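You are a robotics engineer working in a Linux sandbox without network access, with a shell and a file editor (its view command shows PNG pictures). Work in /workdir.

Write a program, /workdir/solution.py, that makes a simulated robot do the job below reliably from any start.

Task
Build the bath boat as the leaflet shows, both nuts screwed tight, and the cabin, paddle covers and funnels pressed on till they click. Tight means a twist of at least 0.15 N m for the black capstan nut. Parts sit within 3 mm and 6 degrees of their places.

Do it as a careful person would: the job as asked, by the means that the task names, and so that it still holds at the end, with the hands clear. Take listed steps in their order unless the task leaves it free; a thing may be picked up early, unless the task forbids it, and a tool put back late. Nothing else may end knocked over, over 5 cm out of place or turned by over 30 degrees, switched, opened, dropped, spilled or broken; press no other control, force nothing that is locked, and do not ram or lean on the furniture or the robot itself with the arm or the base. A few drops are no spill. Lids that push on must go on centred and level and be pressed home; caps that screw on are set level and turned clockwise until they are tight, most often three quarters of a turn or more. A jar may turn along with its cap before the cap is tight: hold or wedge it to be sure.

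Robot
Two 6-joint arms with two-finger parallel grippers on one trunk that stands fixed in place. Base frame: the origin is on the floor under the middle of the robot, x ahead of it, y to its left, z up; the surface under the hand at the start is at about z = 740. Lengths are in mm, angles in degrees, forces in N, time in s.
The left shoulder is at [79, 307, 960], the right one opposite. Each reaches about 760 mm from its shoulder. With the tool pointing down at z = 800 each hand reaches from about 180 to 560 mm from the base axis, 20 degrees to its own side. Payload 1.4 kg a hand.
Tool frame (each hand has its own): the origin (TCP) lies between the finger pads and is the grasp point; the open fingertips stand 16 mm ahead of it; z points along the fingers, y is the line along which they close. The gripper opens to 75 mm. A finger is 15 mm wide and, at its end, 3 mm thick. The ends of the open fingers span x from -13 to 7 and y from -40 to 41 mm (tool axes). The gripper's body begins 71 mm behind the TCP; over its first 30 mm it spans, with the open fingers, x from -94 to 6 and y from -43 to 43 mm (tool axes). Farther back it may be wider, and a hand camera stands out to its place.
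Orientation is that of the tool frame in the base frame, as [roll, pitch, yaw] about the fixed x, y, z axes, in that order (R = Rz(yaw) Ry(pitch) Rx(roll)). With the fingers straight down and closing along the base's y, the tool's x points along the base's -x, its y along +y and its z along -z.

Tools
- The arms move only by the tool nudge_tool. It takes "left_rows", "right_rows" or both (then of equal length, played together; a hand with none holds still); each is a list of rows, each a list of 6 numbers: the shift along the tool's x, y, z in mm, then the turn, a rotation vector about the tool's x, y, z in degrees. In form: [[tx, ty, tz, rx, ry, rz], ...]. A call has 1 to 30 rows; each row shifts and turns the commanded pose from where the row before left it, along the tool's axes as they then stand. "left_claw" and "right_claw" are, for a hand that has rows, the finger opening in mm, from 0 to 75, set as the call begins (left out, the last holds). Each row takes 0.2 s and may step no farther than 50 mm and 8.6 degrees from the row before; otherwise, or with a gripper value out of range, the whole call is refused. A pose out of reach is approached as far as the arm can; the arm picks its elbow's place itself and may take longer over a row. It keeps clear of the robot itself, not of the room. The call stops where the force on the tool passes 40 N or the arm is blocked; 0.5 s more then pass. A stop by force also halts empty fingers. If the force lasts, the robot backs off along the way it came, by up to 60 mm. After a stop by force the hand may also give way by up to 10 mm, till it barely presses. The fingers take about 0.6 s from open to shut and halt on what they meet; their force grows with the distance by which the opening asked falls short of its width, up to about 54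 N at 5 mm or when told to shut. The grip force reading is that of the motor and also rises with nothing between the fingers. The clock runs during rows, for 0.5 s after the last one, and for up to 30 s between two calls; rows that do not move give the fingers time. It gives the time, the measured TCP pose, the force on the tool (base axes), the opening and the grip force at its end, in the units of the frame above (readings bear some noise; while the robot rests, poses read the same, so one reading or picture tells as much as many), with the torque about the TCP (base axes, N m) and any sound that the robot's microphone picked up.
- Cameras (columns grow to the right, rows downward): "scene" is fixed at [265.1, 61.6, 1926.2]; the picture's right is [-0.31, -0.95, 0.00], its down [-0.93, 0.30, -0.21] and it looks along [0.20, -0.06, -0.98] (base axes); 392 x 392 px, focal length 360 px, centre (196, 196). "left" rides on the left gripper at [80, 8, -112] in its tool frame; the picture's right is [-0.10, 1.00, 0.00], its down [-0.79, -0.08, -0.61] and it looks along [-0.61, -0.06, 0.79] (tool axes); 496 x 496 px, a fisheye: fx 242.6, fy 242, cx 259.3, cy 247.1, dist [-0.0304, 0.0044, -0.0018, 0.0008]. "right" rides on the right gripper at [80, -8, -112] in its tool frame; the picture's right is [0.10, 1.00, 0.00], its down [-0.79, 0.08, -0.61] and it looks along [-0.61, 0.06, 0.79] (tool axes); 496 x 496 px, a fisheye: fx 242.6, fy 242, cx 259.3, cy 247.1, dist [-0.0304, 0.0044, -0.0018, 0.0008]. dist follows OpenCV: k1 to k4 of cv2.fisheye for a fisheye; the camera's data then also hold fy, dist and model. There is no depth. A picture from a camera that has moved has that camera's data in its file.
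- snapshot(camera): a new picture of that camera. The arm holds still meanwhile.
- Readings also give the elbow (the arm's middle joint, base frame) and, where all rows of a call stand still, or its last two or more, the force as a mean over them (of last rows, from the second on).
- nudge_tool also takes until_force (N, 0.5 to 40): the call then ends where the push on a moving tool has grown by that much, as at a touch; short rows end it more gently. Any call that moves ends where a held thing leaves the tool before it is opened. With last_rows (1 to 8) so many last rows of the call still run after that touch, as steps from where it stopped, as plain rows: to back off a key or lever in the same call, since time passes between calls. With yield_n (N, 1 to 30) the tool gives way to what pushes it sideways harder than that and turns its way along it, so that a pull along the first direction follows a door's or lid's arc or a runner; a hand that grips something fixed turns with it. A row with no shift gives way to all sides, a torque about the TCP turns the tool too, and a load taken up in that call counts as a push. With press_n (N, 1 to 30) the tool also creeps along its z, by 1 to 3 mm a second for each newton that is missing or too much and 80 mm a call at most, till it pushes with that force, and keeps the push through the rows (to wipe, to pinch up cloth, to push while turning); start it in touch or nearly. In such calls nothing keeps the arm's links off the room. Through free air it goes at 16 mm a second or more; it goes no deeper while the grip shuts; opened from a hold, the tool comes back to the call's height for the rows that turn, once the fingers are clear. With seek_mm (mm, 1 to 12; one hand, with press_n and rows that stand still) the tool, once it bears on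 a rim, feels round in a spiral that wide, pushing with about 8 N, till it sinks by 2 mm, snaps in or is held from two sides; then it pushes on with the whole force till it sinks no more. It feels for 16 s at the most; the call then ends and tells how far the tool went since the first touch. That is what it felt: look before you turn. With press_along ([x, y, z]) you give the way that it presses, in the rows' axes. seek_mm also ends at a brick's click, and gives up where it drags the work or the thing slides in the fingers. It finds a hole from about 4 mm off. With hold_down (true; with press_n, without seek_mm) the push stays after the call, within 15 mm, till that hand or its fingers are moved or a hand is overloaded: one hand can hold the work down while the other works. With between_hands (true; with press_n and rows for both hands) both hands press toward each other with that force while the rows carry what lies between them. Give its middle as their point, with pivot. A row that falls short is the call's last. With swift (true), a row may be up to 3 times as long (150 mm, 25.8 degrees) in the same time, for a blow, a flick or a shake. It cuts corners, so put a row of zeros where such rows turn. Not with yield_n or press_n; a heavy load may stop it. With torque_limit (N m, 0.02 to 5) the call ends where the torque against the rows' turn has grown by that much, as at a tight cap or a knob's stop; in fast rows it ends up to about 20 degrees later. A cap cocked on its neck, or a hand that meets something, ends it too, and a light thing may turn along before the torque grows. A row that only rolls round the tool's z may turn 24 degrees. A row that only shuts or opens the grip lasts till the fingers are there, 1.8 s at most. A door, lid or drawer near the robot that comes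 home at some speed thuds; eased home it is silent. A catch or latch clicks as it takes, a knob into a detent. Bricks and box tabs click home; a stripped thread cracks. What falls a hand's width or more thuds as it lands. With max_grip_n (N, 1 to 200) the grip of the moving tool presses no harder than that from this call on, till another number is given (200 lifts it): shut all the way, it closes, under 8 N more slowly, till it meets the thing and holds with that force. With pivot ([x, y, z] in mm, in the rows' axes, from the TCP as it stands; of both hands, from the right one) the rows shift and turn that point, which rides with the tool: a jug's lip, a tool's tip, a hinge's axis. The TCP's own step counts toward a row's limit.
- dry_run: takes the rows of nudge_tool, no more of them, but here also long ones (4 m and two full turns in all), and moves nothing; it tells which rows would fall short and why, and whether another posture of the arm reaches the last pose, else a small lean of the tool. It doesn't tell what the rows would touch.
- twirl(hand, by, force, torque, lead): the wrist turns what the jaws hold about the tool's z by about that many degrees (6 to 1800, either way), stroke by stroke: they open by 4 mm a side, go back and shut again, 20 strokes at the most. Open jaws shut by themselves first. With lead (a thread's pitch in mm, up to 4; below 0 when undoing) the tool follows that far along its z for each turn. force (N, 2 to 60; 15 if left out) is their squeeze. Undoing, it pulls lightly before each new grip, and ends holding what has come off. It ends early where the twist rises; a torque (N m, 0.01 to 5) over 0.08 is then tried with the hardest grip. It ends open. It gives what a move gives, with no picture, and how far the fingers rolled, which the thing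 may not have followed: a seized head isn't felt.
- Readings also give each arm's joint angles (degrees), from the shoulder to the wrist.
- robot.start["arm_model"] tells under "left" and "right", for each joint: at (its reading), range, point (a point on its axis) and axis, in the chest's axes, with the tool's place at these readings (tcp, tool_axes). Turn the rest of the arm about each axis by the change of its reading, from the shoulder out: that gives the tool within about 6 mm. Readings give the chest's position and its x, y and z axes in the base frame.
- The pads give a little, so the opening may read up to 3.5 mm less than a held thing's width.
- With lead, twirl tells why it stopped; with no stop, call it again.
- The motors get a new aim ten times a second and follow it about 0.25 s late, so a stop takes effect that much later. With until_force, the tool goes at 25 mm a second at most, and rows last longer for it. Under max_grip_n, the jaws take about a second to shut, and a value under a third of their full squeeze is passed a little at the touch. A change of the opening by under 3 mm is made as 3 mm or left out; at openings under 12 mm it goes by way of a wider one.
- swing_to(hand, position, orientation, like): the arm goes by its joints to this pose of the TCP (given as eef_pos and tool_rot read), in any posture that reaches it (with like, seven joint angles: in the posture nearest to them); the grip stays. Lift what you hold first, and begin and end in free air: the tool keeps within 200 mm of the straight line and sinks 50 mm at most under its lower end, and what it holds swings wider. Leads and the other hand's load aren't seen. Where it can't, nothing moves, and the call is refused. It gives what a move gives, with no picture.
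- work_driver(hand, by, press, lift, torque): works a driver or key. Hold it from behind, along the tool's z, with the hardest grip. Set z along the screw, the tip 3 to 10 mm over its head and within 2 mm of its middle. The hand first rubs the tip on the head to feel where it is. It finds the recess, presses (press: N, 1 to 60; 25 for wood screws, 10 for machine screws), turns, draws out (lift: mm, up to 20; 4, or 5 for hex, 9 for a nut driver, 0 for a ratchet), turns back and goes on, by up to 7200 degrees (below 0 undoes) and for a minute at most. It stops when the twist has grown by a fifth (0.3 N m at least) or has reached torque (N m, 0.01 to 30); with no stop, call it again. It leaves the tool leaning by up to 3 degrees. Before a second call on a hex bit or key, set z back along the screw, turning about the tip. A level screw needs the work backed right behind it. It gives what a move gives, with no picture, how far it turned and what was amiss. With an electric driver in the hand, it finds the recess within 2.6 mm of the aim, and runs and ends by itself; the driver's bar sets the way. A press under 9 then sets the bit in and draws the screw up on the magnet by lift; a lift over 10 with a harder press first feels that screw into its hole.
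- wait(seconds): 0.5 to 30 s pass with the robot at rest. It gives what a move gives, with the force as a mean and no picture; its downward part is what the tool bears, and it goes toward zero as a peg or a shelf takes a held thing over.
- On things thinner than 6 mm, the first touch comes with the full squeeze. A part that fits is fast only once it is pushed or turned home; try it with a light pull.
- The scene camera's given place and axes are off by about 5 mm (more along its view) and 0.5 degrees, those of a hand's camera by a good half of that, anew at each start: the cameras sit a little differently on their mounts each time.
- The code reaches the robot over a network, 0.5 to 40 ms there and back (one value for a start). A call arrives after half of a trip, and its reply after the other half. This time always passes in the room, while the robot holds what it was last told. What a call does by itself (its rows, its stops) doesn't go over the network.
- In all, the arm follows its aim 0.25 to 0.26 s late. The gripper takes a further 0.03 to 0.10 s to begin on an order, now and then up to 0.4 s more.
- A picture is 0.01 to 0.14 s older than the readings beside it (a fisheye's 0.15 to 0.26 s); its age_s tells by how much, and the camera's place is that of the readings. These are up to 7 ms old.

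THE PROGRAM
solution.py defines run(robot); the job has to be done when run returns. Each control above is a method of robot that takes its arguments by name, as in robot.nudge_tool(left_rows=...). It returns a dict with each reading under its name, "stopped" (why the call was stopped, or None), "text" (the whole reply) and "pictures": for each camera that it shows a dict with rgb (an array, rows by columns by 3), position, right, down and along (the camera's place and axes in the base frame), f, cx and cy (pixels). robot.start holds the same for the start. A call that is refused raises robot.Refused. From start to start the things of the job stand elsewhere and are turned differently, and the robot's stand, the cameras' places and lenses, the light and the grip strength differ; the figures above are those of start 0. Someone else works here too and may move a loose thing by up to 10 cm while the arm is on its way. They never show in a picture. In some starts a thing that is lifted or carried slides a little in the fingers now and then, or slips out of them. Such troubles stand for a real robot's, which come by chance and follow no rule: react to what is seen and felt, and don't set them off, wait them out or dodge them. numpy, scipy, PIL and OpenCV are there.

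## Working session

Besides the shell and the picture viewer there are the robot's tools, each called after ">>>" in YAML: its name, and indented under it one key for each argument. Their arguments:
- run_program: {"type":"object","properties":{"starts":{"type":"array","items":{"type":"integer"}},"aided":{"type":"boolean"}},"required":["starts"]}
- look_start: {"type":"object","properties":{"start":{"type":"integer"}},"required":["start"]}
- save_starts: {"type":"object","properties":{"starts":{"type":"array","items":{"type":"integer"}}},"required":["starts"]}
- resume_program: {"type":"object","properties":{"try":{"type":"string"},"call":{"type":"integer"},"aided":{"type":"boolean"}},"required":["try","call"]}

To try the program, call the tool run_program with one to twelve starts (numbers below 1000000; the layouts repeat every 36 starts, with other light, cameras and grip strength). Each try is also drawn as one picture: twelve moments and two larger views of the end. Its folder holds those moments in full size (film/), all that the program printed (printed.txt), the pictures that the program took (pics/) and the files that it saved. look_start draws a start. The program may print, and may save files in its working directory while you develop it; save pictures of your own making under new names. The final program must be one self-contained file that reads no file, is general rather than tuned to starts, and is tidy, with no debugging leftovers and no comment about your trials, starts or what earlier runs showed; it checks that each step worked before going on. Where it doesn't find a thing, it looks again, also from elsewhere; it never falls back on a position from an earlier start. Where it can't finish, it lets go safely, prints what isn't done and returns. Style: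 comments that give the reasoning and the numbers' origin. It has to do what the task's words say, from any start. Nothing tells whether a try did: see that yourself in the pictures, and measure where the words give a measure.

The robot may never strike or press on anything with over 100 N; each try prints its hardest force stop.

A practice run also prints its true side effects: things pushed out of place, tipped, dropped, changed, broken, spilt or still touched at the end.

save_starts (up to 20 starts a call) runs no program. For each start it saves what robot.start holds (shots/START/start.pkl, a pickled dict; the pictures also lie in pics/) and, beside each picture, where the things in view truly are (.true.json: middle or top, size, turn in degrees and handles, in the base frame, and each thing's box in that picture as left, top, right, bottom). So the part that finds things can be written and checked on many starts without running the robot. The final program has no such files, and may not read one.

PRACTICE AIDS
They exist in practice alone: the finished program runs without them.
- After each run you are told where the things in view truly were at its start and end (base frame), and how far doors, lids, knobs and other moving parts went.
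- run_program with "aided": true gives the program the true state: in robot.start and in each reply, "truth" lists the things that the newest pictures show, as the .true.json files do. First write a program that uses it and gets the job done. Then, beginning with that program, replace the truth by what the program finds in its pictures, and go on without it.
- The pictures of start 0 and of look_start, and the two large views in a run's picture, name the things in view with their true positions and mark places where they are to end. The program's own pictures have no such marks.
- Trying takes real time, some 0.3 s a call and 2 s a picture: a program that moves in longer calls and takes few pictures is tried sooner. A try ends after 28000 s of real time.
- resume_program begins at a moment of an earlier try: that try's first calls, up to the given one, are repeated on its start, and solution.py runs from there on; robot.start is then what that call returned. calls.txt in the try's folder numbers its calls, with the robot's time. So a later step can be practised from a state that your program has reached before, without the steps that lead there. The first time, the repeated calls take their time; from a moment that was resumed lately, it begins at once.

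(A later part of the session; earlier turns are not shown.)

```bash
cd /workdir; cat src/h_plan.py
```

```text
from g_motion import *

# ------------------------------------------------------------------ planning

BACK_OFF = 50.0    # the hand comes and goes along its fingers over this length
REGRASP = 3.0      # the cost of taking a part once more; a lean of 45 degrees costs 1


class Grips:
    """All the ways to hold a thing: the tool's poses in the thing's frame, the pinches, and what each costs."""

    def __init__(self, thing):
        rows, shape = [], thing.shape
        # Where the pinch lies on the pads: how far behind their tips, how far aside, and the cost of that.
        seats = [(8, 0, 0), (5, 0, 0.3), (2.5, 0, 0.8)]
        if (shape.high - shape.low).min() < 12:   # on a flat thing, leaning fingers only get a corner down to it
            seats += [(2.5, 3.5, 1.2), (2.5, -3.5, 1.2)]
        approach = frame(None, np.outer(np.arange(-1, 30, 2.5), -UP))

        def fits(T, opening):
            return (shape.material(fingers_at(T @ approach, opening).reshape(-1, 3)) == UNKNOWN).all()
        for middle, axis, width, cost in thing.pinches:
            closing, first = np.eye(3)[axis], -np.eye(3)[0 if axis == 2 else 2]
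            signs = (1, -1) if thing.folds == 1 or axis == 2 or any(middle[:2]) else (1,)   # symmetry gives the rest
            angles = (0,) if axis == 2 and not thing.folds else range(0, 360, 5 if thing.name == 'rudder' else 10)
            for sign, angle, (depth, aside, extra) in product(signs, angles, seats):
                along = rot(angle * closing) @ first
                T = frame(np.c_[np.cross(sign * closing, along), sign * closing, along], middle) @ shift(aside, 0, depth - 16)
                body = np.abs(apply(T, BODY_POINTS) - shape.middle) - (shape.high - shape.low) / 2
                if body.max(1).min() > 10 and fits(T, width + 2):
                    rows.append((T, middle, width, width + (16 if fits(T, width + 20) else 10), cost + extra))
        self.poses, self.middles, self.widths, self.openings, self.costs = (np.array(column) for column in zip(*rows))


def hold_costs(arm, relief, T, opening):
    """What it costs to work at each of a stack of tool poses: infinite where it can't be done."""
    cost, opening = np.full(len(T), np.inf), np.minimum(opening + np.zeros(len(T)), 75)
    lean = np.arccos(np.clip(-T[:, 2, 2], -1, 1)) / RAD
    tips = T[:, 2, 3] + 16 * T[:, 2, 2] - 6 * np.abs(T[:, 2, 0]) - (opening / 2 + 3) * np.abs(T[:, 2, 1])
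    k = np.flatnonzero((lean < np.where(opening > 0, 55, 63)) & (tips > TABLE_Z + 0.8))
    back = T[k] @ shift(z=-BACK_OFF)
    joints = arm.joints_for(np.stack([T[k], back, raised(T[k], 45)]))
    margin = arm.margin(joints).min(0)
    k, back, margin = k[margin > 3], back[margin > 3], margin[margin > 3]
    free = relief.admits(arm, T[k]) & relief.admits(arm, back)
    k, back, margin = k[free], back[free], margin[free]
    points = np.concatenate([fingers_at(pose, opening[k]) for pose in (T[k], (T[k] + back) / 2, back)], axis=1)
    sight = unit(T[k, :3, :3] @ (arm.mount[:3, 3] - [0, 0, 16]))[:, 2]   # the steeper the view, the better it aims
    cost[k] = ((lean[k] / 45) ** 2 + 2 * np.maximum(1 - margin / 20, 0) ** 2 + 2 * (1 - sight) ** 2
               + 0.6 * (relief.over(points, 6) < 0.8) + np.where(relief.over(points, 2) < 0.8, np.inf, 0))
    cost[k] += 0.7 * (relief.over(apply(T[k], np.linspace((18, 0, 0), arm.mount[:3, 3], 20)), 6) < 0)   # the view is blocked
    # Within 200 mm of the trunk the robot often refuses a pose.
    cost[k] += (np.maximum(210 - np.minimum(apply(back, BODY_POINTS)[..., 0].min(1), T[k, 0, 3] - 20), 0) / 30) ** 2
    for F in arm.failed:   # within 40 mm and 25 degrees
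        cost += 2 * ((np.linalg.norm(T[:, :3, 3] - F[:3, 3], axis=1) < 40) & ((T[:, :3, :3] * F[:3, :3]).sum((1, 2)) > 2.81))
    return cost


def stop_costs(arm, relief, thing, grips, poses, play=14):
    """For each pose of a thing and each grip: the cost at the best of the poses that look the same, and which that is."""
    T = (poses[:, None] @ thing.symmetries)[:, :, None] @ grips.poses
    opening = np.broadcast_to(grips.widths + play, T.shape[:3]).ravel()
    cost = hold_costs(arm, relief, T.reshape(-1, 4, 4), opening).reshape(T.shape[:3])
    return cost.min(1), cost.argmin(1)


class Table:
    """What is known of the table: the room that the hands may use, and the ground that parts may be laid on."""

    def __init__(self, world, pictures):
        self.world = world
        things = [thing for thing in world.things if thing.T is not None]
        corners = np.vstack([apply(thing.T, thing.shape.corners) for thing in things if thing.name != 'leaflet'])
        # The walls look like the table, so they aren't seen. No part lies nearer to one than 95 mm.
        self.room = grown(convex_region(np.vstack([corners] + [arm.shoulder for arm in world.arms])), 80) > 0
        i, j = np.mgrid[2:GRID[0]:4, 2:GRID[1]:4]
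        points = np.stack([CORNER[0] + CELL * i, CORNER[1] + CELL * j, 0 * i + TABLE_Z], -1).reshape(-1, 3)
        votes, count = np.zeros((2, len(points)))
        for picture in pictures:
            P = apply(inv(picture.T), points)
            pixels, distance = picture.project(P), np.linalg.norm(P, axis=1)
            k = np.flatnonzero(picture.shows(pixels) & (distance < 600))
            k = k[~np.isfinite(cast_scene(world.bodies(picture), unit(P[k]))[0])]
            lit = picture.sample(pixels[k], picture.raw).mean(-1) > 0.72 * picture.table.mean()   # the floor is darker
            votes[k] += lit * picture.sample(pixels[k], picture.likeness(TABLE)) / distance[k] ** 2
            count[k] += 1 / distance[k] ** 2
        bare, other = (np.kron(x.reshape(i.shape), np.ones((4, 4))) > 0 for x in (votes > 0.5 * count, votes < 0.5 * count))
        covered = grown((Relief(things, self.room).height > TABLE_Z).astype(np.uint8), 24) > 0
        ground = bare | (convex_region(corners) > 0) & (covered | ~other)
        ground = cv2.morphologyEx(ground.astype(np.uint8), cv2.MORPH_CLOSE, np.ones((13, 13)))
        self.ground = (ground > 0) & (depth_in(self.room) > 40)
        self.reserved = np.zeros(GRID, bool)   # where the boat is to be built

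    def relief(self, *without):
        return Relief([thing for thing in self.world.things
                       if thing.T is not None and not thing.holder and thing not in without], self.room)

    def stages(self, thing, relief, fineness):
        """Poses in which a thing can be laid down, at roomy places within easy reach."""
        space = depth_in(self.ground & ~self.reserved & (relief.height <= TABLE_Z))
        turned = np.array([turn(z=yaw) @ rest for rest in thing.rests + thing.tumbles * thing.tumbled for yaw in
                           np.arange(0, 360 if thing.folds or rest[2, 2] < 0.99 else 1, 15 if thing.shape.radius > 100 else 30 / fineness)])
        outlines = apply(turned, thing.shape.skeleton)[..., :2]
        i, j = np.nonzero(space[::6, ::6] > 20)
        places = CORNER + 6 * CELL * np.c_[i, j]
        gaps = np.array([space[cells(place + outlines)].min(1) for place in places]).reshape(len(places), len(turned))
        far = np.array([np.linalg.norm(places - arm.shoulder[:2], axis=1) for arm in self.world.arms])
        cost = (np.abs(far.min(0) - 370) + 0.3 * far.max(0)) / 100 - np.minimum(gaps, 45).mean(1) / 15
        chosen, poses = [], []
        for k in np.argsort(cost):
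            apart = (np.linalg.norm(places[chosen] - places[k], axis=1) > 55 / fineness).all()
            if apart and gaps[k].max() > 12 and len(chosen) < 22 * fineness ** 2.5:
                chosen.append(k)
                poses += list(shift(*places[k], TABLE_Z) @ turned[gaps[k] > 12])
        return np.array(poses).reshape(-1, 4, 4)

    def touches(self, arm, spot, most_lean):
        """Poses in which the lowest corner of the shut fingertips touches a spot."""
        lean, side, roll = np.mgrid[-15:most_lean + 1:5, -15:16:5, -105:106:15].reshape(3, -1)
        R = about(2, heading(spot - arm.shoulder)) @ about(1, 180 - lean) @ about(0, side) @ about(2, roll)
        corner = np.clip(-8 * R[:, 2], -1, 1) * [6, 2.7, 16]
        return frame(R, spot - (R * corner[:, None]).sum(-1))

    def drag(self, things, options):
        """The cheapest way to slide things by a touch on their top: the arm, the touch in the first one's frame, and the way.

        Each option is a spot to touch, with ways that it may go and what these cost.
        """
        before, after, best = self.relief(), self.relief(*things), (np.inf,)
        axle = things[0].axle()
        for arm, (spot, ways, costs) in product([arm for arm in self.world.arms if not arm.held], options):
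            T = self.touches(arm, np.r_[spot[:2], before.grown[2][cells(spot)]], 60)
            first = hold_costs(arm, before, raised(T, 6), 0)
            # What can roll stays under the fingertips only if their edge lies level across it, and it goes lengthwise.
            first += 4 * np.abs(T[:, :3, 0] @ axle) + 40 * np.abs(T[:, 2, 0]) * axle.any()
            T, first = T[np.argsort(first)[:60]], np.sort(first)[:60]
            for way, cost in zip(ways, costs):
                total = cost + first + hold_costs(arm, after, shift(*way) @ raised(T, 6), 0)
                total += np.linalg.norm(np.cross(way, axle)) / 2
                if total.min() < best[0]:
                    best = total.min(), arm, inv(things[0].T) @ T[np.argmin(total)], way
        if np.isinf(best[0]):
            raise Setback(f'no hand gets at the {things[0].name}')
        return best[1:]

    def tow(self, thing):
        """How to slide a thing that no hand can take towards a roomy place 400 mm from a shoulder; a long one, in short moves."""
        spot = thing.middle() if thing.axle().any() else apply(thing.T, thing.pinches[0][0])
        outline = spot + np.vstack((apply(thing.T, thing.shape.skeleton) - spot) @ about(2, [-15, 0, 15]))   # it may turn on the way
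        space, ground = depth_in(self.relief(thing).height <= TABLE_Z), depth_in(self.ground)
        ways = np.array([length * about(2, angle)[:, 0] for angle in range(0, 360, 10) for length in (50, 80, 110, 140)])
        gaps = np.array([space[cells(outline + k * ways[:, None])].min(1) for k in np.linspace(0.2, 1, 12)])
        far = np.min([np.linalg.norm((spot + ways - arm.shoulder)[:, :2], axis=1) for arm in self.world.arms], axis=0)
        costs = (8 * (gaps < 5).mean(0) + np.abs(far - 400) / 25 - np.minimum(gaps[-1], 40) / 20
                 + np.maximum(20 - ground[cells(spot + ways)], 0) + np.linalg.norm(ways, axis=1) * thing.shape.radius / 2500)
        return self.drag([thing], [(spot, ways, costs)])

    def haul(self, boat, berth, give):
        """How to slide the boat back towards its berth: by a bare spot of the deck, at the end that is farther off."""
        spots = [(x, y, 0) for x in (-110, 95) for y in (-20, 0, 20)]
        here = apply(boat[0].T, spots)
        ways = (apply(berth, spots) - here)[:, None] * [[1, 1, 0], [0.5, 0.5, 0]]
        ways += give * unit(ways)
        return self.drag(boat, list(zip(here, ways, -np.linalg.norm(ways, axis=2) / 8)))

    def berth(self, hull, fixed):
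        """Where to build the boat, and what lies in the way there.

        The nuts need an upright hand, which reaches about 460 mm from its shoulder; leaning, it reaches 600 with ease.
        """
        others = [thing for thing in self.world.things if thing is not hull and thing.T is not None]
        distances = [depth_in(Relief([thing], self.room).height <= TABLE_Z) for thing in others]
        support = depth_in(self.ground)
        x, y = np.mgrid[-184:151:8, -32:33:8].reshape(2, -1)
        body = np.c_[x, y, 0 * x][(np.abs(y) < np.interp(x, [-151, -150, 85, 150], [9, 37, 37, 2]))]
        envelope = np.vstack([body] + [(x, y, 0) for x in (-40, -25, -10, 5, 20) for y in (-56, -44, 44, 56)])
        x, y, yaw = np.mgrid[370:501:8, -108:109:12, -30:31:6].reshape(3, -1)
        T = frame(about(2, yaw + 90 * np.sign(hull.T[1, 0])), np.c_[x, y, 0 * x + TABLE_Z])
        T = np.concatenate([hull.T[None], T])
        moved = np.arange(len(T)) > 0
        points = apply(T, [(x, 0, 0) for x in (*POSTS, -10, -166, 112)])[..., :2]
        left, right = (np.linalg.norm(points - arm.shoulder[:2], axis=2) for arm in self.world.arms)

        def excess(value, limit, scale):
            return (np.maximum(value - limit, 0) / scale) ** 2
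        cost = (excess(np.minimum(left, right)[:, :2], 405, 22).sum(1) + excess(np.maximum(left, right)[:, 2], 440, 70)
                + excess(right[:, 3:], 560, 50).sum(1) + excess(-points[..., 0].min(1), -330, 25) + 2.0 * moved
                + excess(-points[:, 2, 0], -392, 10) + excess(-points[:, 3, 0], -375, 12)
                + excess(-support[cells(apply(T, body))].min(1), -22, 6) * moved)
        gaps = np.array([distance[cells(apply(T, envelope))].min(1) for distance in distances])
        blocking = gaps < np.where(moved, 20, 10)
        cost += np.array([50 if thing in fixed else 1.5 for thing in others]) @ blocking
        best = np.argmin(cost)
        self.reserved = grown(convex_region(apply(T[best], envelope)), 24) > 0
        return T[best] if best else None, [thing for thing, blocks in zip(others, blocking[:, best]) if blocks and thing not in fixed]


class Route:
    """The cheapest way for a thing to its goal, with either arm, laying it down and taking it anew where that pays.

    Without a goal, any free place on the table will do.
    """

    def __init__(self, table, thing, grips, goal=None):
        self.thing, self.grips, self.goal = thing, grips, goal
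        self.arms, self.relief = table.world.arms, table.relief(thing)
        self.stages, self.onward = np.zeros((0, 4, 4)), np.zeros(0)
        # The cost that remains once an arm holds the thing by a grip
        self.remaining = np.array([self.goal_costs(arm, grips)[0] for arm in self.arms])
        if goal is not None and not thing.holder and np.isinf(self.remaining.min()):
            raise OutOfReach(f'no hand can bring the {thing.name} to its place')
        for fineness, enough in ((1, -1 if thing.holder else REGRASP + 1.5), (2, 30)):
            if (self.best_stop() if thing.holder else self.first_hold()).cost < enough:
                break
            self.stages = table.stages(thing, self.relief, fineness)
            cost = np.array([self.stage_costs(arm, grips, self.stages)[0] for arm in self.arms])   # by arm, stage and grip
            for _ in range(3):
                self.onward = (cost + (grips.costs + self.remaining)[:, None]).min((0, 2)) + REGRASP
                self.onward = self.onward if goal is not None else np.zeros(len(self.stages))
                self.remaining = np.minimum(self.remaining, (cost + self.onward[:, None]).min(1, initial=np.inf))

    def goal_costs(self, arm, grips):
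        if self.goal is None:
            return np.full((2, len(grips.poses)), np.inf)
        cost, symmetry = stop_costs(arm, self.relief, self.thing, grips, self.goal[None], 8)
        return 1.5 * cost[0] + grips.costs, symmetry[0]

    def stage_costs(self, arm, grips, stages):
        parts = [stop_costs(arm, self.relief, self.thing, grips, poses) for poses in
                 np.array_split(stages, 1 + len(stages) * len(self.thing.symmetries) * len(grips.poses) // 4000)]
        return [np.concatenate(column) for column in zip(*parts)]

    def first_hold(self):
        """The cheapest way to take the thing where it lies.

        At the edge of the reach the hand can't choose its heading, so a small thing may be taken askew;
        one that would roll away if it were towed, even corner to corner.
        """
        thing, best = self.thing, SimpleNamespace(cost=np.inf)
        most = 72 if thing.axle().any() else 36 if thing.shape.radius < 60 else 0
        for skew in sorted(range(-most, most + 1, 12), key=abs):
            if best.cost < (3 + abs(skew) / 8 if abs(skew) <= 36 else np.inf):
                break
            T = shift(*thing.middle()) @ turn(z=skew) @ shift(*-thing.middle()) @ thing.T
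            for arm, remaining in zip(self.arms, self.remaining):
                cost, symmetry = stop_costs(arm, self.relief, thing, self.grips, T[None], 14 + abs(skew) / 3)
                total = cost[0] + self.grips.costs + remaining + (3 + abs(skew) / 8 if skew else 0)
                k = np.argmin(total)
                if total[k] < best.cost:
                    S = thing.symmetries[symmetry[0, k]]
                    best = SimpleNamespace(cost=total[k], arm=arm, pose=S @ self.grips.poses[k], skew=skew,
                                           middle=apply(S, self.grips.middles[k]), width=self.grips.widths[k],
                                           opening=self.grips.openings[k] + abs(skew) / 3, failures=0)
        return best

    def best_stop(self):
        """For the thing as it is held now: the pose to bring it to, and the symmetry if that is its goal."""
        thing, arm, best = self.thing, self.thing.holder, SimpleNamespace(cost=np.inf)
        slip = twist_to(arm.planned.pose, inv(thing.T))
        slip *= (np.abs(slip) > [3, 3, 3, 6, 6, 6]).any()   # the plan's margins allow for less
        grip = SimpleNamespace(poses=twisted(arm.planned.pose, slip)[None], widths=np.array([arm.planned.width]), costs=0)
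        (cost,), (k,) = self.goal_costs(arm, grip)
        if cost < best.cost:
            symmetry = thing.symmetries[k]
            best = SimpleNamespace(cost=cost + 2 * arm.planned.failures, pose=self.goal @ symmetry, symmetry=symmetry)
        middles = apply(self.stages, [thing.shape.middle])[:, 0]
        for tilt in (0, 12, 25, 40, 60) if len(self.stages) else ():   # what can't be laid flat is let down on a corner
            tilts = np.array([turn(*axis) for axis in tilt * about(2, range(0, 360 if tilt else 1, 45))[..., 0]])
            poses = np.concatenate(frame(None, middles) @ tilts[:, None] @ frame(None, -middles) @ self.stages)
            poses[:, 2, 3] += TABLE_Z - apply(poses, thing.shape.corners)[..., 2].min(1)
            costs, symmetries = (column[:, 0] for column in self.stage_costs(arm, grip, poses))
            costs += np.tile(np.minimum(self.onward, 40), len(tilts)) + tilt / 2
            k = np.argmin(costs)
            if costs[k] < best.cost:
                best = SimpleNamespace(cost=costs[k], pose=poses[k] @ thing.symmetries[symmetries[k]], symmetry=None)
            if np.isfinite(costs[k]) or best.cost < 12:
                break
        return best
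```

```bash
cd /workdir; cat src/i_hands.py
```

```text
from h_plan import *

# ------------------------------------------------------------------ handling

SQUEEZE = 30   # N: holds the heaviest part ten times over, and is harmless to hard plastic
PITCH = 1.25   # of the posts' M8 thread
TIGHT = 0.27   # N m: the 0.15 asked for, and more than the joints' friction can add to the reading


class Hands:
    """Takes, lays down and fits parts, aiming by the hand's own camera."""

    def __init__(self, world, table, boat):
        self.world, self.table, self.boat = world, table, boat
        self.watcher = None   # the idle arm, while its camera is on the work
        self.untried = {}     # for each slot, how little each aim has been tried

    def use(self, arm, aim=None):
        """Only one arm works at a time; the other waits, raised, on its own side."""
        for other in sorted(self.world.arms, key=lambda other: other is not self.watcher):
            other.aimed = None
            if (other is not arm or other is self.watcher) and np.abs(other.q - other.parked).max() > 5:
                travel(other, self.table.relief(), other.pose_at(other.parked))
        self.watcher = None
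        if arm:
            arm.aimed = aim

    def clicked(self):
        """Whether a click was heard since the last part was brought to the boat."""
        return any(arm.clicks for arm in self.world.arms)

    # ---- looking

    def see(self, arm, *things, unsettled=None):
        """Take a picture and fit these things in it, in this order. Returns the fits of those that were found."""
        world, found = self.world, {}
        picture = world.look(arm)
        for thing in things:
            if thing.holder is arm:
                world.jostle([thing], 0.2, 0.3)
                upsets = [world.sliding([thing], 3, 6), world.sliding([thing], 6, 25)]
            elif thing.holder:
                upsets = [world.sliding([thing], 3, 6)]
            elif thing is unsettled:
                upsets = [world.spread(thing, [4, 4, 6, 8, 8, 6])]
            elif thing not in self.boat:
                upsets = [world.sliding([thing], 8, 10), world.spread(thing, [5, 5, 5, 12, 12, 8])]
            else:
                upsets = [] if set(found) & set(self.boat) else [world.sliding(self.boat, 8, 4)]
            fit = world.observe(picture, thing, 0.56, upsets)
            if fit:
                found[thing] = fit
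        return found

    def landmarks(self, base):
        """The big parts of the boat, and the base; the deck first, as it hides most of the hull."""
        return sorted((thing for thing in self.boat if thing is base or thing.name in ('hull', 'deck', 'roof')),
                      key=lambda thing: thing.name != 'deck')

    def sees_boat(self, arm, base):
        """Look at the held part and the boat, with both cameras if they are there. Whether enough of the boat showed."""
        held = [arm.held] * bool(arm.held)
        fits = list(self.see(arm, *held, *self.landmarks(base)).items())
        if self.watcher:
            fits += self.see(self.watcher, *self.landmarks(base), *held).items()
        return sum(fit.length for thing, fit in fits if thing in self.boat) > 100

    def check_boat(self, arm, base):
        if not self.sees_boat(arm, base):
            self.landmarks(None)[0].lost = True
            raise Setback('the boat is not where it was')

    def approach(self, arm, T, base, claw=None, poses=()):
        """Go to a pose over the boat, and make sure where the boat is. Given the poses to come, the other camera joins in."""
        world, relief = self.world, self.table.relief()
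        travel(arm, relief, T, claw)
        world.jostle(self.boat, 2, 0.7)
        if poses:
            world.jostle([arm.held], 1.5, 1)
            path = vantage(world, relief, arm, base, poses)
            if path is not None:
                self.watcher = world.other(arm)
                self.watcher.follow(path, 75)
        self.check_boat(arm, base)

    # ---- taking and laying down

    def close_in(self, arm, thing, tool, claw):
        """Come near a thing on the table, looking at it from two distances. tool gives the pose for a distance."""
        self.use(arm, tool(0))
        travel(arm, self.table.relief(), tool(BACK_OFF), claw)
        depth = apply(thing.T, thing.shape.corners)[:, 2].max() - apply(tool(0), (0, 0, 16))[2]
        world, scores = self.world, np.zeros(2)
        for back in (BACK_OFF, np.clip(depth + 4, 18, 32)):
            arm.settle(tool(back), back / 5, turn_tolerance=3)
            world.jostle([thing], 1.5, 1.5)
            if not self.see(arm, thing):
                thing.lost = True
                raise Setback(f'the {thing.name} is not where it was')
            if thing.name in ('cabin', 'roof'):   # from afar, these look the same end for end
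                scores += [try_pose(world, world.newest, thing, thing.T @ turn(z=angle)).score for angle in (0, 180)]
                print('   ends', scores * 100)   # dbg
        if scores[1] > scores[0] + 0.04:
            thing.T = thing.T @ turn(z=180)
            raise Setback(f'the {thing.name} lies the other way round')

    def pick(self, thing, hold):
        arm, world = hold.arm, self.world

        def tool(back):
            middle = apply(thing.T, hold.middle)
            return shift(*middle) @ turn(z=hold.skew) @ shift(*-middle) @ thing.T @ hold.pose @ shift(z=-back)
        self.close_in(arm, thing, tool, hold.opening)
        arm.settle(tool(0), 1.2, turn_tolerance=1.5, tries=3)
        if arm.force[2] > 5 and (arm.pose() - tool(0))[2, 3] > 4:
            world.jostle([thing], 3, 3)
            raise Setback(f'a finger has come down on top of the {thing.name}')
        T = inv(arm.pose()) @ thing.T
        arm.grip(0, max_grip_n=SQUEEZE)
        askew = 2.4 * (arm.opening - hold.width - 2)   # degrees, for a rod between pads 12 mm wide
        if arm.opening < max(hold.width - 5, 1.5) or askew > abs(hold.skew):
            world.jostle([thing], 4, 8)
            thing.lost = arm.opening < 1.5
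            raise Setback(f'the fingers missed the {thing.name}')
        # The fingers centre the pinch between them and, unless it jams, turn it square to themselves.
        middle = apply(T, hold.middle)
        closing = T[:3, :3] @ hold.pose[:3, 1]
        square = frame(rot(unit(np.cross(closing, [0, 1, 0])) * (angle_between(closing, [0, 1, 0]) - max(askew, 0))))
        pinch = middle * [1, 0, 1]
        world.place(thing, shift(*pinch) @ square @ shift(*-middle) @ T, [1.5, 0.5, 1, 1, 1.5, 1.5], arm, pinch)
        arm.held, arm.pinch, arm.span, arm.planned = thing, pinch, arm.opening, hold
        arm.step_to(raised(arm.pose(), 35), learn=False, speed=0.2)
        self.see(arm, thing)

    def let_go(self, arm):
        """Book the held thing as standing where it is now."""
        thing, arm.held = arm.held, None
        self.world.place(thing, thing.pose(), LYING)

    def release(self, arm):
        """Open by 5 mm a side, which no part has anything in the way of, and back off along the fingers."""
        self.let_go(arm)
        arm.grip(arm.opening + 10)
        arm.step_to(arm.pose() @ shift(z=-BACK_OFF), learn=False, speed=0.25)
        arm.swing(arm.command)

    def put_down(self, thing, T):
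        arm, relief = thing.holder, self.table.relief()
        self.use(arm, T @ inv(thing.T))
        travel(arm, relief, raised(arm.aimed, 20))
        self.see(arm, thing)
        tool = T @ inv(thing.T)
        if np.isinf(hold_costs(arm, relief, raised(tool, 3)[None], arm.opening + 10)[0]):
            # It has turned in the fingers, and the hand has no room to follow: let it down on a corner.
            tool = raised(arm.aimed, max(TABLE_Z - apply(arm.aimed @ thing.T, thing.shape.corners)[:, 2].min(), -2))
        arm.settle(raised(tool, 5), 2.5, turn_tolerance=2)
        arm.step_to(raised(tool, -2.5), learn=False, speed=0.1)
        self.release(arm)
        self.world.place(thing, laid_flat(thing, thing.T, thing.rests), LYING)
        thing.lost = not self.see(arm, thing)

    def drag(self, things, arm, touch, way):
        """Slide things along with 6 N on their top: the rubber fingertips grip far better than the table does."""
        first = things[0]
        if first in self.boat:
            self.use(arm, first.T @ touch)
            self.approach(arm, raised(arm.aimed, 30), None, 40)
        else:
            self.close_in(arm, first, lambda back: first.T @ touch @ shift(z=-back), 40)
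        arm.grip(0)
        arm.settle(first.T @ touch, 1.5, tries=2)
        arm.push(arm.command, 6)
        arm.sweep(shift(*way) @ arm.pose(), force=6)
        for thing in things:
            thing.T = shift(*way) @ thing.T
        arm.step_to(raised(arm.pose(), 45), learn=False, speed=0.25)

    # ---- fitting

    def insert(self, thing, slot, base, symmetry):
        """Slide a held part onto its place.

        The parts have about 0.6 mm of play, and the arm lands as far off from stroke to stroke.
        So it tries with a light touch till the part sinks; rubbing or pressing would drag the boat.
        """
        arm, world = thing.holder, self.world

        def seat():
            return base.T @ slot.T @ symmetry

        def tool(height):
            return raised(seat(), height) @ inv(thing.T)

        def offset():   # under load, the arm bends and reads too low
            return thing.pose()[:3, 3] - seat()[:3, 3] + 0.4 * max(arm.force[2], 0) * UP

        def look():
            self.sees_boat(arm, base)
            if np.linalg.norm(twist_to(held, thing.T)[3:]) > 10:
                raise Setback(f'the {thing.name} has turned in the fingers')

        def slide_home():
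            """Whether the part goes all the way, rather than tipping or slipping in the fingers."""
            for _ in range(5):
                if offset()[2] > slot.rest + 1.5 and arm.force[2] < 7:
                    arm.go_on(min(offset()[2] - slot.rest + 2, 14), 0)
                    print('   home', offset(), arm.force)   # dbg
            if arm.force[2] > 4:   # or the hand would spring down as it lets go
                arm.swing(arm.q)
            world.jostle(self.boat, 1, 0.4)
            world.jostle([thing], 1, 2)
            self.sees_boat(arm, base)
            print('   there', offset(), twist_to(seat(), thing.pose())[3:], arm.force)   # dbg
            return (self.clicked() or offset()[2] - slot.rest < np.clip(0.5 * (slot.depth - slot.rest), 3.7, 6)
                    and np.linalg.norm(offset()[:2]) < 3 and np.linalg.norm(twist_to(seat(), thing.pose())[3:5]) < 7)
        self.use(arm, tool(0))
        held, arm.clicks, world.other(arm).clicks = thing.T, 0, 0
        # It comes from the side that is away from whatever stands next to its place: first high enough for
        # the other camera to see it over the hull's side, then low enough not to land on that neighbour.
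        shifts = 5 * about(2, np.arange(0, 360, 15))[..., 0]
        heights = self.table.relief().over(load_points(arm, frame(None, shifts) @ tool(slot.depth + 8)), 6)
        aside = 8 * unit(shifts[heights > 0].sum(0).round())
        self.approach(arm, shift(*aside) @ tool(max(slot.depth + 18, 36)), base, None,
                      [tool(slot.depth), tool(0), tool(slot.depth + 30), tool(0) @ shift(z=-BACK_OFF)])
        if aside.any():
            arm.step_to(shift(*aside) @ tool(slot.depth + 8), learn=False, speed=0.2)
        aims = np.mgrid[-3:3.1:0.25, -3:3.1:0.25].reshape(2, -1).T
        chance = (1 + (aims ** 2).sum(1) / 0.6) ** -2.0   # of the part being truly centred when it seems to be there
        # Misses before a setback count half: some of the error lies in the boat's place, and some in the grip.
        untried = self.untried[slot] = np.sqrt(self.untried.get(slot, np.ones(len(aims))))
        way = arm.way_down(tool(slot.depth + 3), aside / 2)
        print('   aside', aside, way)   # dbg
        lead, jams = way * DEAD_BAND, 0
        for attempt in range(20):
            aim = aims[np.argmax(chance * untried)]
            new = arm.come_down(shift(*aim) @ tool(slot.depth + 3), way, lead)
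            if np.linalg.norm(arm.force) > 9:
                raise Setback(f'something is in the way of the {thing.name}')
            if np.linalg.norm(arm.force) < 3.5:
                lead = new if lead is None else lead + (new - lead) / min(attempt + 1, 3)
            look()
            print('   hover', aim, offset() - slot.depth * UP, twist_to(seat(), thing.pose())[3:], arm.force)   # dbg
            if offset()[2] > slot.depth - 2.3:
                here, meant = (np.exp(-0.5 * ((aims - place) ** 2).sum(1) / 0.55 ** 2) for place in (offset()[:2], aim))
                if (chance * untried) @ (here - 0.15 * meant) < 0 or offset()[2] > slot.depth + 10:
                    continue
                untried *= 1 - 0.6 * here
                arm.go_on(offset()[2] - slot.depth + 5.5, way)
                if offset()[2] > slot.depth - 2.3 and arm.force[2] < 1.3:   # only friction has held it back
                    arm.go_on(3, way)
                print('   down', offset() - slot.depth * UP, arm.force)   # dbg
            if offset()[2] < slot.depth - 2.3:
                if slide_home():
                    arm.clashes = world.other(arm).clashes = 0
                    return
                arm.step_to(raised(arm.pose(), slot.depth + 8 - offset()[2]), learn=False, speed=0.15)
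                look()
                jams += 1
                if jams == 6:
                    break
            world.jostle(self.boat, 0.3, 0.1)
        raise Setback(f'the {thing.name} does not go on')

    def screw(self, nut, slot, base):
        """Turn a nut down its post, stroke by stroke, till it is tight.

        The hand presses down meanwhile: unweighted, the boat would turn along at 0.06 N m.
        """
        world, seat = self.world, base.T @ slot.T
        gap = np.clip(nut.T[2, 3] - seat[2, 3], slot.rest / 2, slot.rest)   # its height is hard to see, black as it is

        def tool(yaw, height=0.0):   # the fingertips reach to 6 mm from the nut's underside
            return frame(about(2, yaw) @ DOWN, apply(base.T @ slot.T, (0, 0, gap + 22 + height)))
        # The longest stroke that an arm has room for, with 20 degrees to spare; it spans whole ribs of the nut.
        costs = np.array([hold_costs(arm, self.table.relief(nut), tool(np.arange(0, 360, 5)), 36) for arm in world.arms])
        costs = np.array([np.max([np.roll(costs, k, axis=1) for k in range(9 * ribs + 5)], axis=0) + 12 / ribs for ribs in (1, 2, 3, 4)])
        if np.isinf(costs.min()):
            raise OutOfReach(f'no hand stands upright over the {nut.name}')
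        ribs, which, k = np.unravel_index(np.argmin(costs), costs.shape)
        arm, start, stroke = world.arms[which], 5 * k, 45 * (ribs + 1)
        print('   screw', arm.side, start, stroke, costs.min(), gap)   # dbg
        self.use(arm)
        self.approach(arm, tool(start, 36), base, 44)
        arm.settle(tool(start, 25), 2, tries=3)
        for count in range(3600 // stroke):
            arm.settle(tool(start), 1.5, tries=3)
            if arm.force[2] > 8:
                raise Setback(f'a finger has come down on top of the {nut.name}')
            arm.follow([arm.command] * 2 + [arm.q + arm.spring(arm.q, 13)], claw=0, max_grip_n=SQUEEZE)
            if abs(arm.opening - 26) > 4:
                raise Setback(f'the fingers missed the {nut.name}')
            # No stroke is quite centred, so each walks the boat off a little; the next one brings it back.
            way = np.clip((seat - tool(0))[:3, 3], -7, 7) * [1, 1, 0] - PITCH * stroke / 360 * UP
            tight = count == 0 and gap <= slot.rest / 2 and self.tighten(arm)   # after a setback it may be down already
            try:
                if not tight:
                    arm.sweep(frame(tool(start - stroke), arm.pose()[:3, 3] + way), -stroke, 13, torque_limit=0.1)
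            except Setback:
                tight = self.tighten(arm)
            turned = wrap(start - heading(-arm.pose()[:, 0]) - 100) + 100
            print('   stroke', round(turned), arm.force, arm.torque, arm.opening, arm.pose()[:3, 3] - tool(0)[:3, 3], way)   # dbg
            gap = 0 if tight else max(gap - PITCH * turned / 360, 0)
            world.tie(nut, base, raised(base.T @ slot.T, gap), [0.2] * 6)
            if tight:
                arm.grip(40)
                arm.step_to(raised(arm.pose(), 45), learn=False, speed=0.25)
            else:
                arm.sweep(frame(tool(start), np.r_[arm.pose()[:2, 3], tool(0, 3)[2, 3]]), turned, claw=40)
            world.jostle(self.boat, 4, 3)
            self.check_boat(arm, base)
            if tight:
                return arm
        raise Setback(f'the {nut.name} does not get tight')

    def tighten(self, arm):
        """Wind on in small steps. The twist must show both in the reading and in how far the last joint trails."""
        arm.follow([arm.command, arm.q + arm.spring(arm.q, 15)], claw=0, max_grip_n=200)
        T, start = arm.pose(), arm.q - arm.joints_for(arm.pose())
        angle = twist = 0.0
        while twist <= TIGHT and angle < (9 if twist < 0.08 else 24):
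            angle += 3 if twist < 0.17 else 1.5   # a tight nut takes up to 0.08 N m more with each degree
            q = start + arm.joints_for(twisted(T, np.r_[0, 0, 0, -angle * UP]))
            arm.follow([q + arm.spring(q, 15 + angle / 4)])
            twist = min(arm.torque[2], ((arm.command - arm.q - DEAD_BAND) * STIFFNESS)[5])
            print('   tighten', angle, round(twist, 2), arm.torque[2], arm.force)   # dbg
        arm.swing(arm.q)
        return twist > TIGHT

    def press(self, thing, spot):
        """Press on a spot with shut fingertips, harder and harder, till it clicks."""
        relief, arms = self.table.relief(), self.world.arms
        T = np.array([self.table.touches(arm, apply(thing.T, spot), 30) for arm in arms])
        costs = np.array([hold_costs(arm, relief, raised(poses, 4), 0) for arm, poses in zip(arms, T)]) + 16 * (1 + T[..., 2, 2])
        if np.isinf(costs.min()):
            raise OutOfReach(f'no hand gets at the {thing.name}')
        which, k = np.unravel_index(np.argmin(costs), costs.shape)
        arm, offset = arms[which], T[which, k, :3, 3] - apply(thing.T, spot)

        def tool(height):
            return frame(T[which, k], apply(thing.T, spot) + offset + height * UP)
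        self.use(arm, tool(0))
        self.approach(arm, tool(25), thing, 40)
        arm.grip(0)
        way = arm.way_down(tool(3), 4 * unit(apply(thing.T, spot) - apply(self.boat[0].T, (-10, 0, 0))) * ('cover' in thing.name))
        lead = arm.come_down(tool(3), way, way * DEAD_BAND)
        self.sees_boat(arm, thing)
        if np.linalg.norm(twist_to(arm.pose(), tool(3))[:2]) > 1.5:
            arm.come_down(tool(3), way, lead)
        arm.go_on(8, way)
        touch = arm.command
        for force in (10, 18, 25, 31, 35):
            arm.push(touch, force)
            print('   pushed', arm.side, force, apply(arm.pose(), (0, 0, 16)) - apply(thing.T, spot), arm.force)   # dbg
            if self.clicked():
                break
        arm.push(touch, 0)
        arm.step_to(tool(45), learn=False, speed=0.25)
        arm.grip(50)
        if not self.clicked():
            raise Setback(f'the {thing.name} does not click')

    def regroup(self):
        """After a setback: note what didn't work, and get the hands clear, the watching one first."""
        for arm in sorted(self.world.arms, key=lambda arm: arm is not self.watcher):
            if arm.held and (arm.opening < 1.5 or 'left the tool' in str(arm.reply['stopped'])):
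                arm.held.lost = True
                self.let_go(arm)
            if arm.aimed is not None:
                arm.failed.append(arm.aimed)
            if arm.held:
                arm.planned.failures += 1
            with suppress(Setback):
                if arm is self.watcher:
                    travel(arm, self.table.relief(), arm.pose_at(arm.parked))
                    self.watcher = None
                elif arm.pose()[2, 3] < TABLE_Z + 160:
                    arm.swing(arm.q)
                    if not arm.held:
                        arm.grip(arm.opening + 12)
                    arm.follow(np.clip(arm.joints_for(raised(arm.pose() @ shift(z=-15), 20)[None]), LOWEST, HIGHEST), speed=0.2)
```

```bash
cd /workdir; dev/sb 044 | grep -E '^(22|114|116):' | fold -w 200; dev/lg 044_22 16 "misfit|observe|fit " | cut -c1-200 | head -120
```

```text
114:  4 bar not sit right.; 7 a finger has come down on top of second nut.; 2x 9 green cover not go on.; 9 something has displaced rudder.; 2x 9 rudder is not where it was.; 9 fingers missed rudder.; 
2x 9 rudder is not where it was.; 9 rudder is nowhere to be seen.; 5x 9 rudder is not where it was.; 9 rudder is nowhere to be seen.; 9 rudder is not where it was.; 2x 10 rudder is not where it was.;
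116:  1 hull slipped out of fingers.; 7 a finger has come down on top of second nut.; 15 life ring not go on.; 16 something has displaced rudder.; 16 rudder is not where it was.; 16 boat lies in way t
o rudder.; 16 no hand gets at rudder.; 16 rudder is not where it was.; 16 no hand gets at rudder.; 16 rudder is not where it was.; 6x 16 rudder is nowhere to be seen.; 16 no hand gets at rudder.; 16 r
udder is not where it was.; 16 rudder is nowhere to be seen.;
22:  9 (left hand): held thing left tool; 15 life ring not go on.; 16 (right hand): held thing left tool; 16 boat lies in way to mast.; 16 mast gets no nearer to its place.; 3x 16 a finger has come do
wn on top of mast.; 16 mast not sit right.;
== 16 mast call 1066
 pick mast right at [354 -504] lean 0 w 16 skew 0 cost 0.1 call 1066
 #1070 see r mast 1.36/93
 #1072 see r mast 1.41/111
 #1077 see r mast 1.20/90
 held: span 14.6 pinch [1.5 -0.1 8] planned [0 0 8] turned [0 0.9 0]
 insert mast lean 1 call 1077
 #1078 {'stopped': 'stopped in row 7 (right hand): the held thing left the tool; the commanded pose is now the
Setback: stopped in row 7 (right hand): the held thing left the tool; the commanded pose is now the measured o
 find mast call 1081
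 sightings mast [(0.14, 344, -436, 787)]
 sightings mast [(0.65, 341, -439, 747)]
 found at [342 -440 747] up [0 1 0.1] call 1085
Setback: the boat lies in the way to the mast.
 drag hull [401 -17 770] -89 right touch [98 20 46] lean 5 way [-33 -6 -0] call 1088
 #1090 see r deck 1.31/296 hull! 0.00/0 roof 1.45/147
 find deck call 1095
 sightings deck []
 sightings deck [(0.18, 391, -36, 790), (0.18, 391, -35, 790)]
 found at [392 -36 790] up [0 -0 1] call 1103
 drag mast [342 -440 747] 163 right touch [-0 2 40] lean 0 way [-9 -49 0] call 1103
 #1105 see r mast 1.03/193
 #1107 see r mast 1.03/188
 find mast call 1113
 sightings mast [(0.17, 335, -476, 787)]
 sightings mast [(0.74, 335, -490, 747)]
 found at [336 -490 747] up [0 1 0.1] call 1117
 drag mast [336 -490 747] 163 right touch [-0 2 40] lean 0 way [17 47 0] call 1117
 #1119 see r mast 0.91/140
 #1121 see r mast 0.98/214
 find mast call 1127
 sightings mast [(0.16, 350, -434, 787)]
 sightings mast [(0.67, 350, -450, 747)]
 found at [350 -450 747] up [0 1 0.1] call 1131
 drag mast [350 -450 747] 163 right touch [-0 2 40] lean 0 way [-17 -47 0] call 1131
 #1133 see r mast 0.81/133
 #1135 see r mast 0.95/227
 find mast call 1141
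 sightings mast [(0.16, 336, -473, 787)]
 sightings mast [(0.73, 336, -487, 747)]
 found at [336 -487 747] up [0 1 0.1] call 1145
 drag mast [336 -487 747] 163 right touch [-0 1 40] lean 0 way [17 47 0] call 1145
 #1147 see r mast 0.95/156
 #1149 see r mast 0.91/243
 find mast call 1155
 sightings mast [(0.17, 351, -431, 787)]
 sightings mast [(0.64, 352, -446, 747)]
 found at [352 -447 747] up [0 1 0.1] call 1159
 drag mast [352 -447 747] 163 right touch [-0 1 40] lean 0 way [-17 -47 0] call 1159
 #1161 see r mast 0.98/189
 #1163 see r mast 0.81/117
 find mast call 1169
 sightings mast [(0.18, 339, -473, 787)]
 sightings mast [(0.73, 339, -487, 747)]
 found at [340 -487 747] up [0 1 0.1] call 1173
 drag mast [340 -487 747] 160 right touch [-0 2 40] lean 0 way [17 47 0] call 1173
 #1175 see r mast 0.90/203
 #1177 see r mast 0.93/238
 find mast call 1183
 sightings mast [(0.17, 359, -434, 787)]
 sightings mast [(0.69, 358, -448, 747)]
 found at [359 -449 747] up [0 1 0.1] call 1187
 drag mast [359 -449 747] 156 right touch [0 2 37] lean 10 way [17 47 0] call 1187
 #1189 see r mast 0.91/152
 #1191 see r mast 1.07/221
Setback: the mast gets no nearer to its place.
 find mast call 1199
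 sightings mast [(0.07, 371, -407, 787)]
 sightings mast [(0.7, 369, -416, 747)]
 found at [370 -416 747] up [0 1 0.1] call 1203
 drag mast [370 -416 747] 153 right touch [-1 2 37] lean 11 way [70 121 0] call 1203
 #1205 see r mast 1.26/119
 #1207 see r mast 1.09/208
 find mast call 1213
 sightings mast [(0.09, 419, -291, 787)]
 sightings mast [(0.62, 418, -301, 747)]
 found at [418 -302 747] up [0 1 0.1] call 1217
 pick mast right at [418 -302] lean 5 w 16 skew 0 cost 8.2 call 1217
 #1220 see r mast 1.17/103
 #1222 see r mast 1.17/118
Setback: a finger has come down on top of the mast.
 pick mast right at [419 -305] lean 5 w 16 skew 0 cost 8.2 call 1228
 #1231 see r mast 0.99/107
 #1233 see r mast 1.02/130
Setback: a finger has come down on top of the mast.
 pick mast right at [417 -299] lean 25 w 16 skew 0 cost 10.1 call 1239
 #1241 see r mast 0.98/116
 #1243 see r mast 0.96/139
Setback: a finger has come down on top of the mast.
 pick mast right at [417 -294] lean 5 w 16 skew 0 cost 10.2 call 1249
 #1251 see r mast 1.03/109
 #1253 see r mast 0.96/132
 #1259 see r mast 0.90/104
 held: span 14.4 pinch [0.8 0.2 15.3] planned [0 0 11] turned [-0 0.6 0.2]
 put mast at [508 -196] lean 4 call 1259
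 #1263 see r mast 0.85/104
 #1270 see r mast 0.96/108
 pick mast right at [503 -191] lean 35 w 16 skew 0 cost 4.8 call 1270
 #1273 see r mast 1.20/87
 #1275 see r mast 1.16/92
 #1280 see r mast 1.14/47
 held: span 14.5 pinch [-0.9 -0 12.1] planned [0 0 13.5] turned [-0 0.4 -0.1]
 #1284 see l deck 1.32/318 hull! 0.00/24 roof 1.37/189 rudde 1.19/145
 #1286 see l deck 1.23/331 hull 1.16/161 roof 1.21/90 rudde 1.07/102
 #1288 see l deck 1.29/496 hull! 0.00/0 roof 1.42/273 wheel 1.45/197
 #1291 see l deck 1.37/348 hull! 0.00/23 roof 1.17/228 ring 1.35/148
 insert mast lean 50 call 1291
 vantage 80 [121 240] 0.96 224 112
 #1296 see r mast 1.12/63 deck 1.39/316 hull! 0.00/0 roof 1.24/240
 #1297 see l deck 1.30/225 hull! 0.00/0 roof 1.42/311 mast 1.14/79
 aside [-0 0 0] [-1 1 1 -1 -1 1]
 #1299 see r mast 1.08/60 deck 1.38/316 hull! 0.00/0 roof 1.25/253
 #1300 see l deck 1.26/210 hull! 0.00/0 roof 1.46/310 mast 1.20/88
 hover [0 0] [-1.8 0.3 2.7] [0.1 0.5 -0.2] [0.5 0.2 1.1]
 #1302 see r mast 1.11/61 deck 1.38/308 hull! 0.00/0 roof 1.25/251
 #1303 see l deck 1.31/211 hull! 0.00/0 roof 1.39/310 mast 1.20/85
 hover [0 0] [0.6 -0.5 4.4] [0.3 -0.4 0.1] [-0.2 -0.1 1.1]
 down [-1 -0.7 -6.7] [0.1 0.1 0.8]
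 home [0.1 0.2 2] [-1.5 -0.4 3]
 home [-0.3 1.6 2] [-1.1 -1.2 3.3]
```

```bash
cd /workdir/dev; export OMP_NUM_THREADS=1; python3 lk.py 044_start22 1085 1105 1207 1222 raw=1; grep -n "holder\|SOCKET" ../src/*.py | grep -v "\.holder" | cut -c1-220
```

```text
../src/b_parts.py:12:SOCKET = (84.2, 25.0)                           # where the mast stands on the wooden holder
../src/b_parts.py:99:def holder_shape():
../src/b_parts.py:104:    return s.cylinder(*SOCKET, 7.3, 8, 22, WOOD).cylinder(*SOCKET, 4.1, 8, 22, None).finish()
../src/b_parts.py:137:    folds: how often it looks the same in a turn about its own z (0: round). perch: its height on the holder.
../src/b_parts.py:196:        Thing('holder', holder_shape()),
../src/e_world.py:35:    def place(self, thing, T, spread, holder=None, pivot=None):
../src/j_job.py:98:            world.place(part['holder'], shift(*wheels[:2], TABLE_Z) @ turn(z=heading(mast - wheels) - heading(SOCKET)), LYING)
../src/j_job.py:101:                    allow_leaning(world, thing, [part['holder']])
../src/j_job.py:216:            self.berth, blocking = self.table.berth(hull, [self.part[name] for name in ('holder', 'leaflet', 'deck')])Traceback (most recent call last):
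  File "/workdir/dev/lk.py", line 23, in <module>
    if __name__=='__main__': main(*sys.argv[1:])
                             ~~~~^^^^^^^^^^^^^^^
  File "/workdir/dev/lk.py", line 13, in main
    n=int(w[0]);ls=[l for l in L if l[0]==n];_,T,side,mount,op,_,_,_,_,poses=ls[-1]
                                                                             ~~^^^^
IndexError: list index out of range
```

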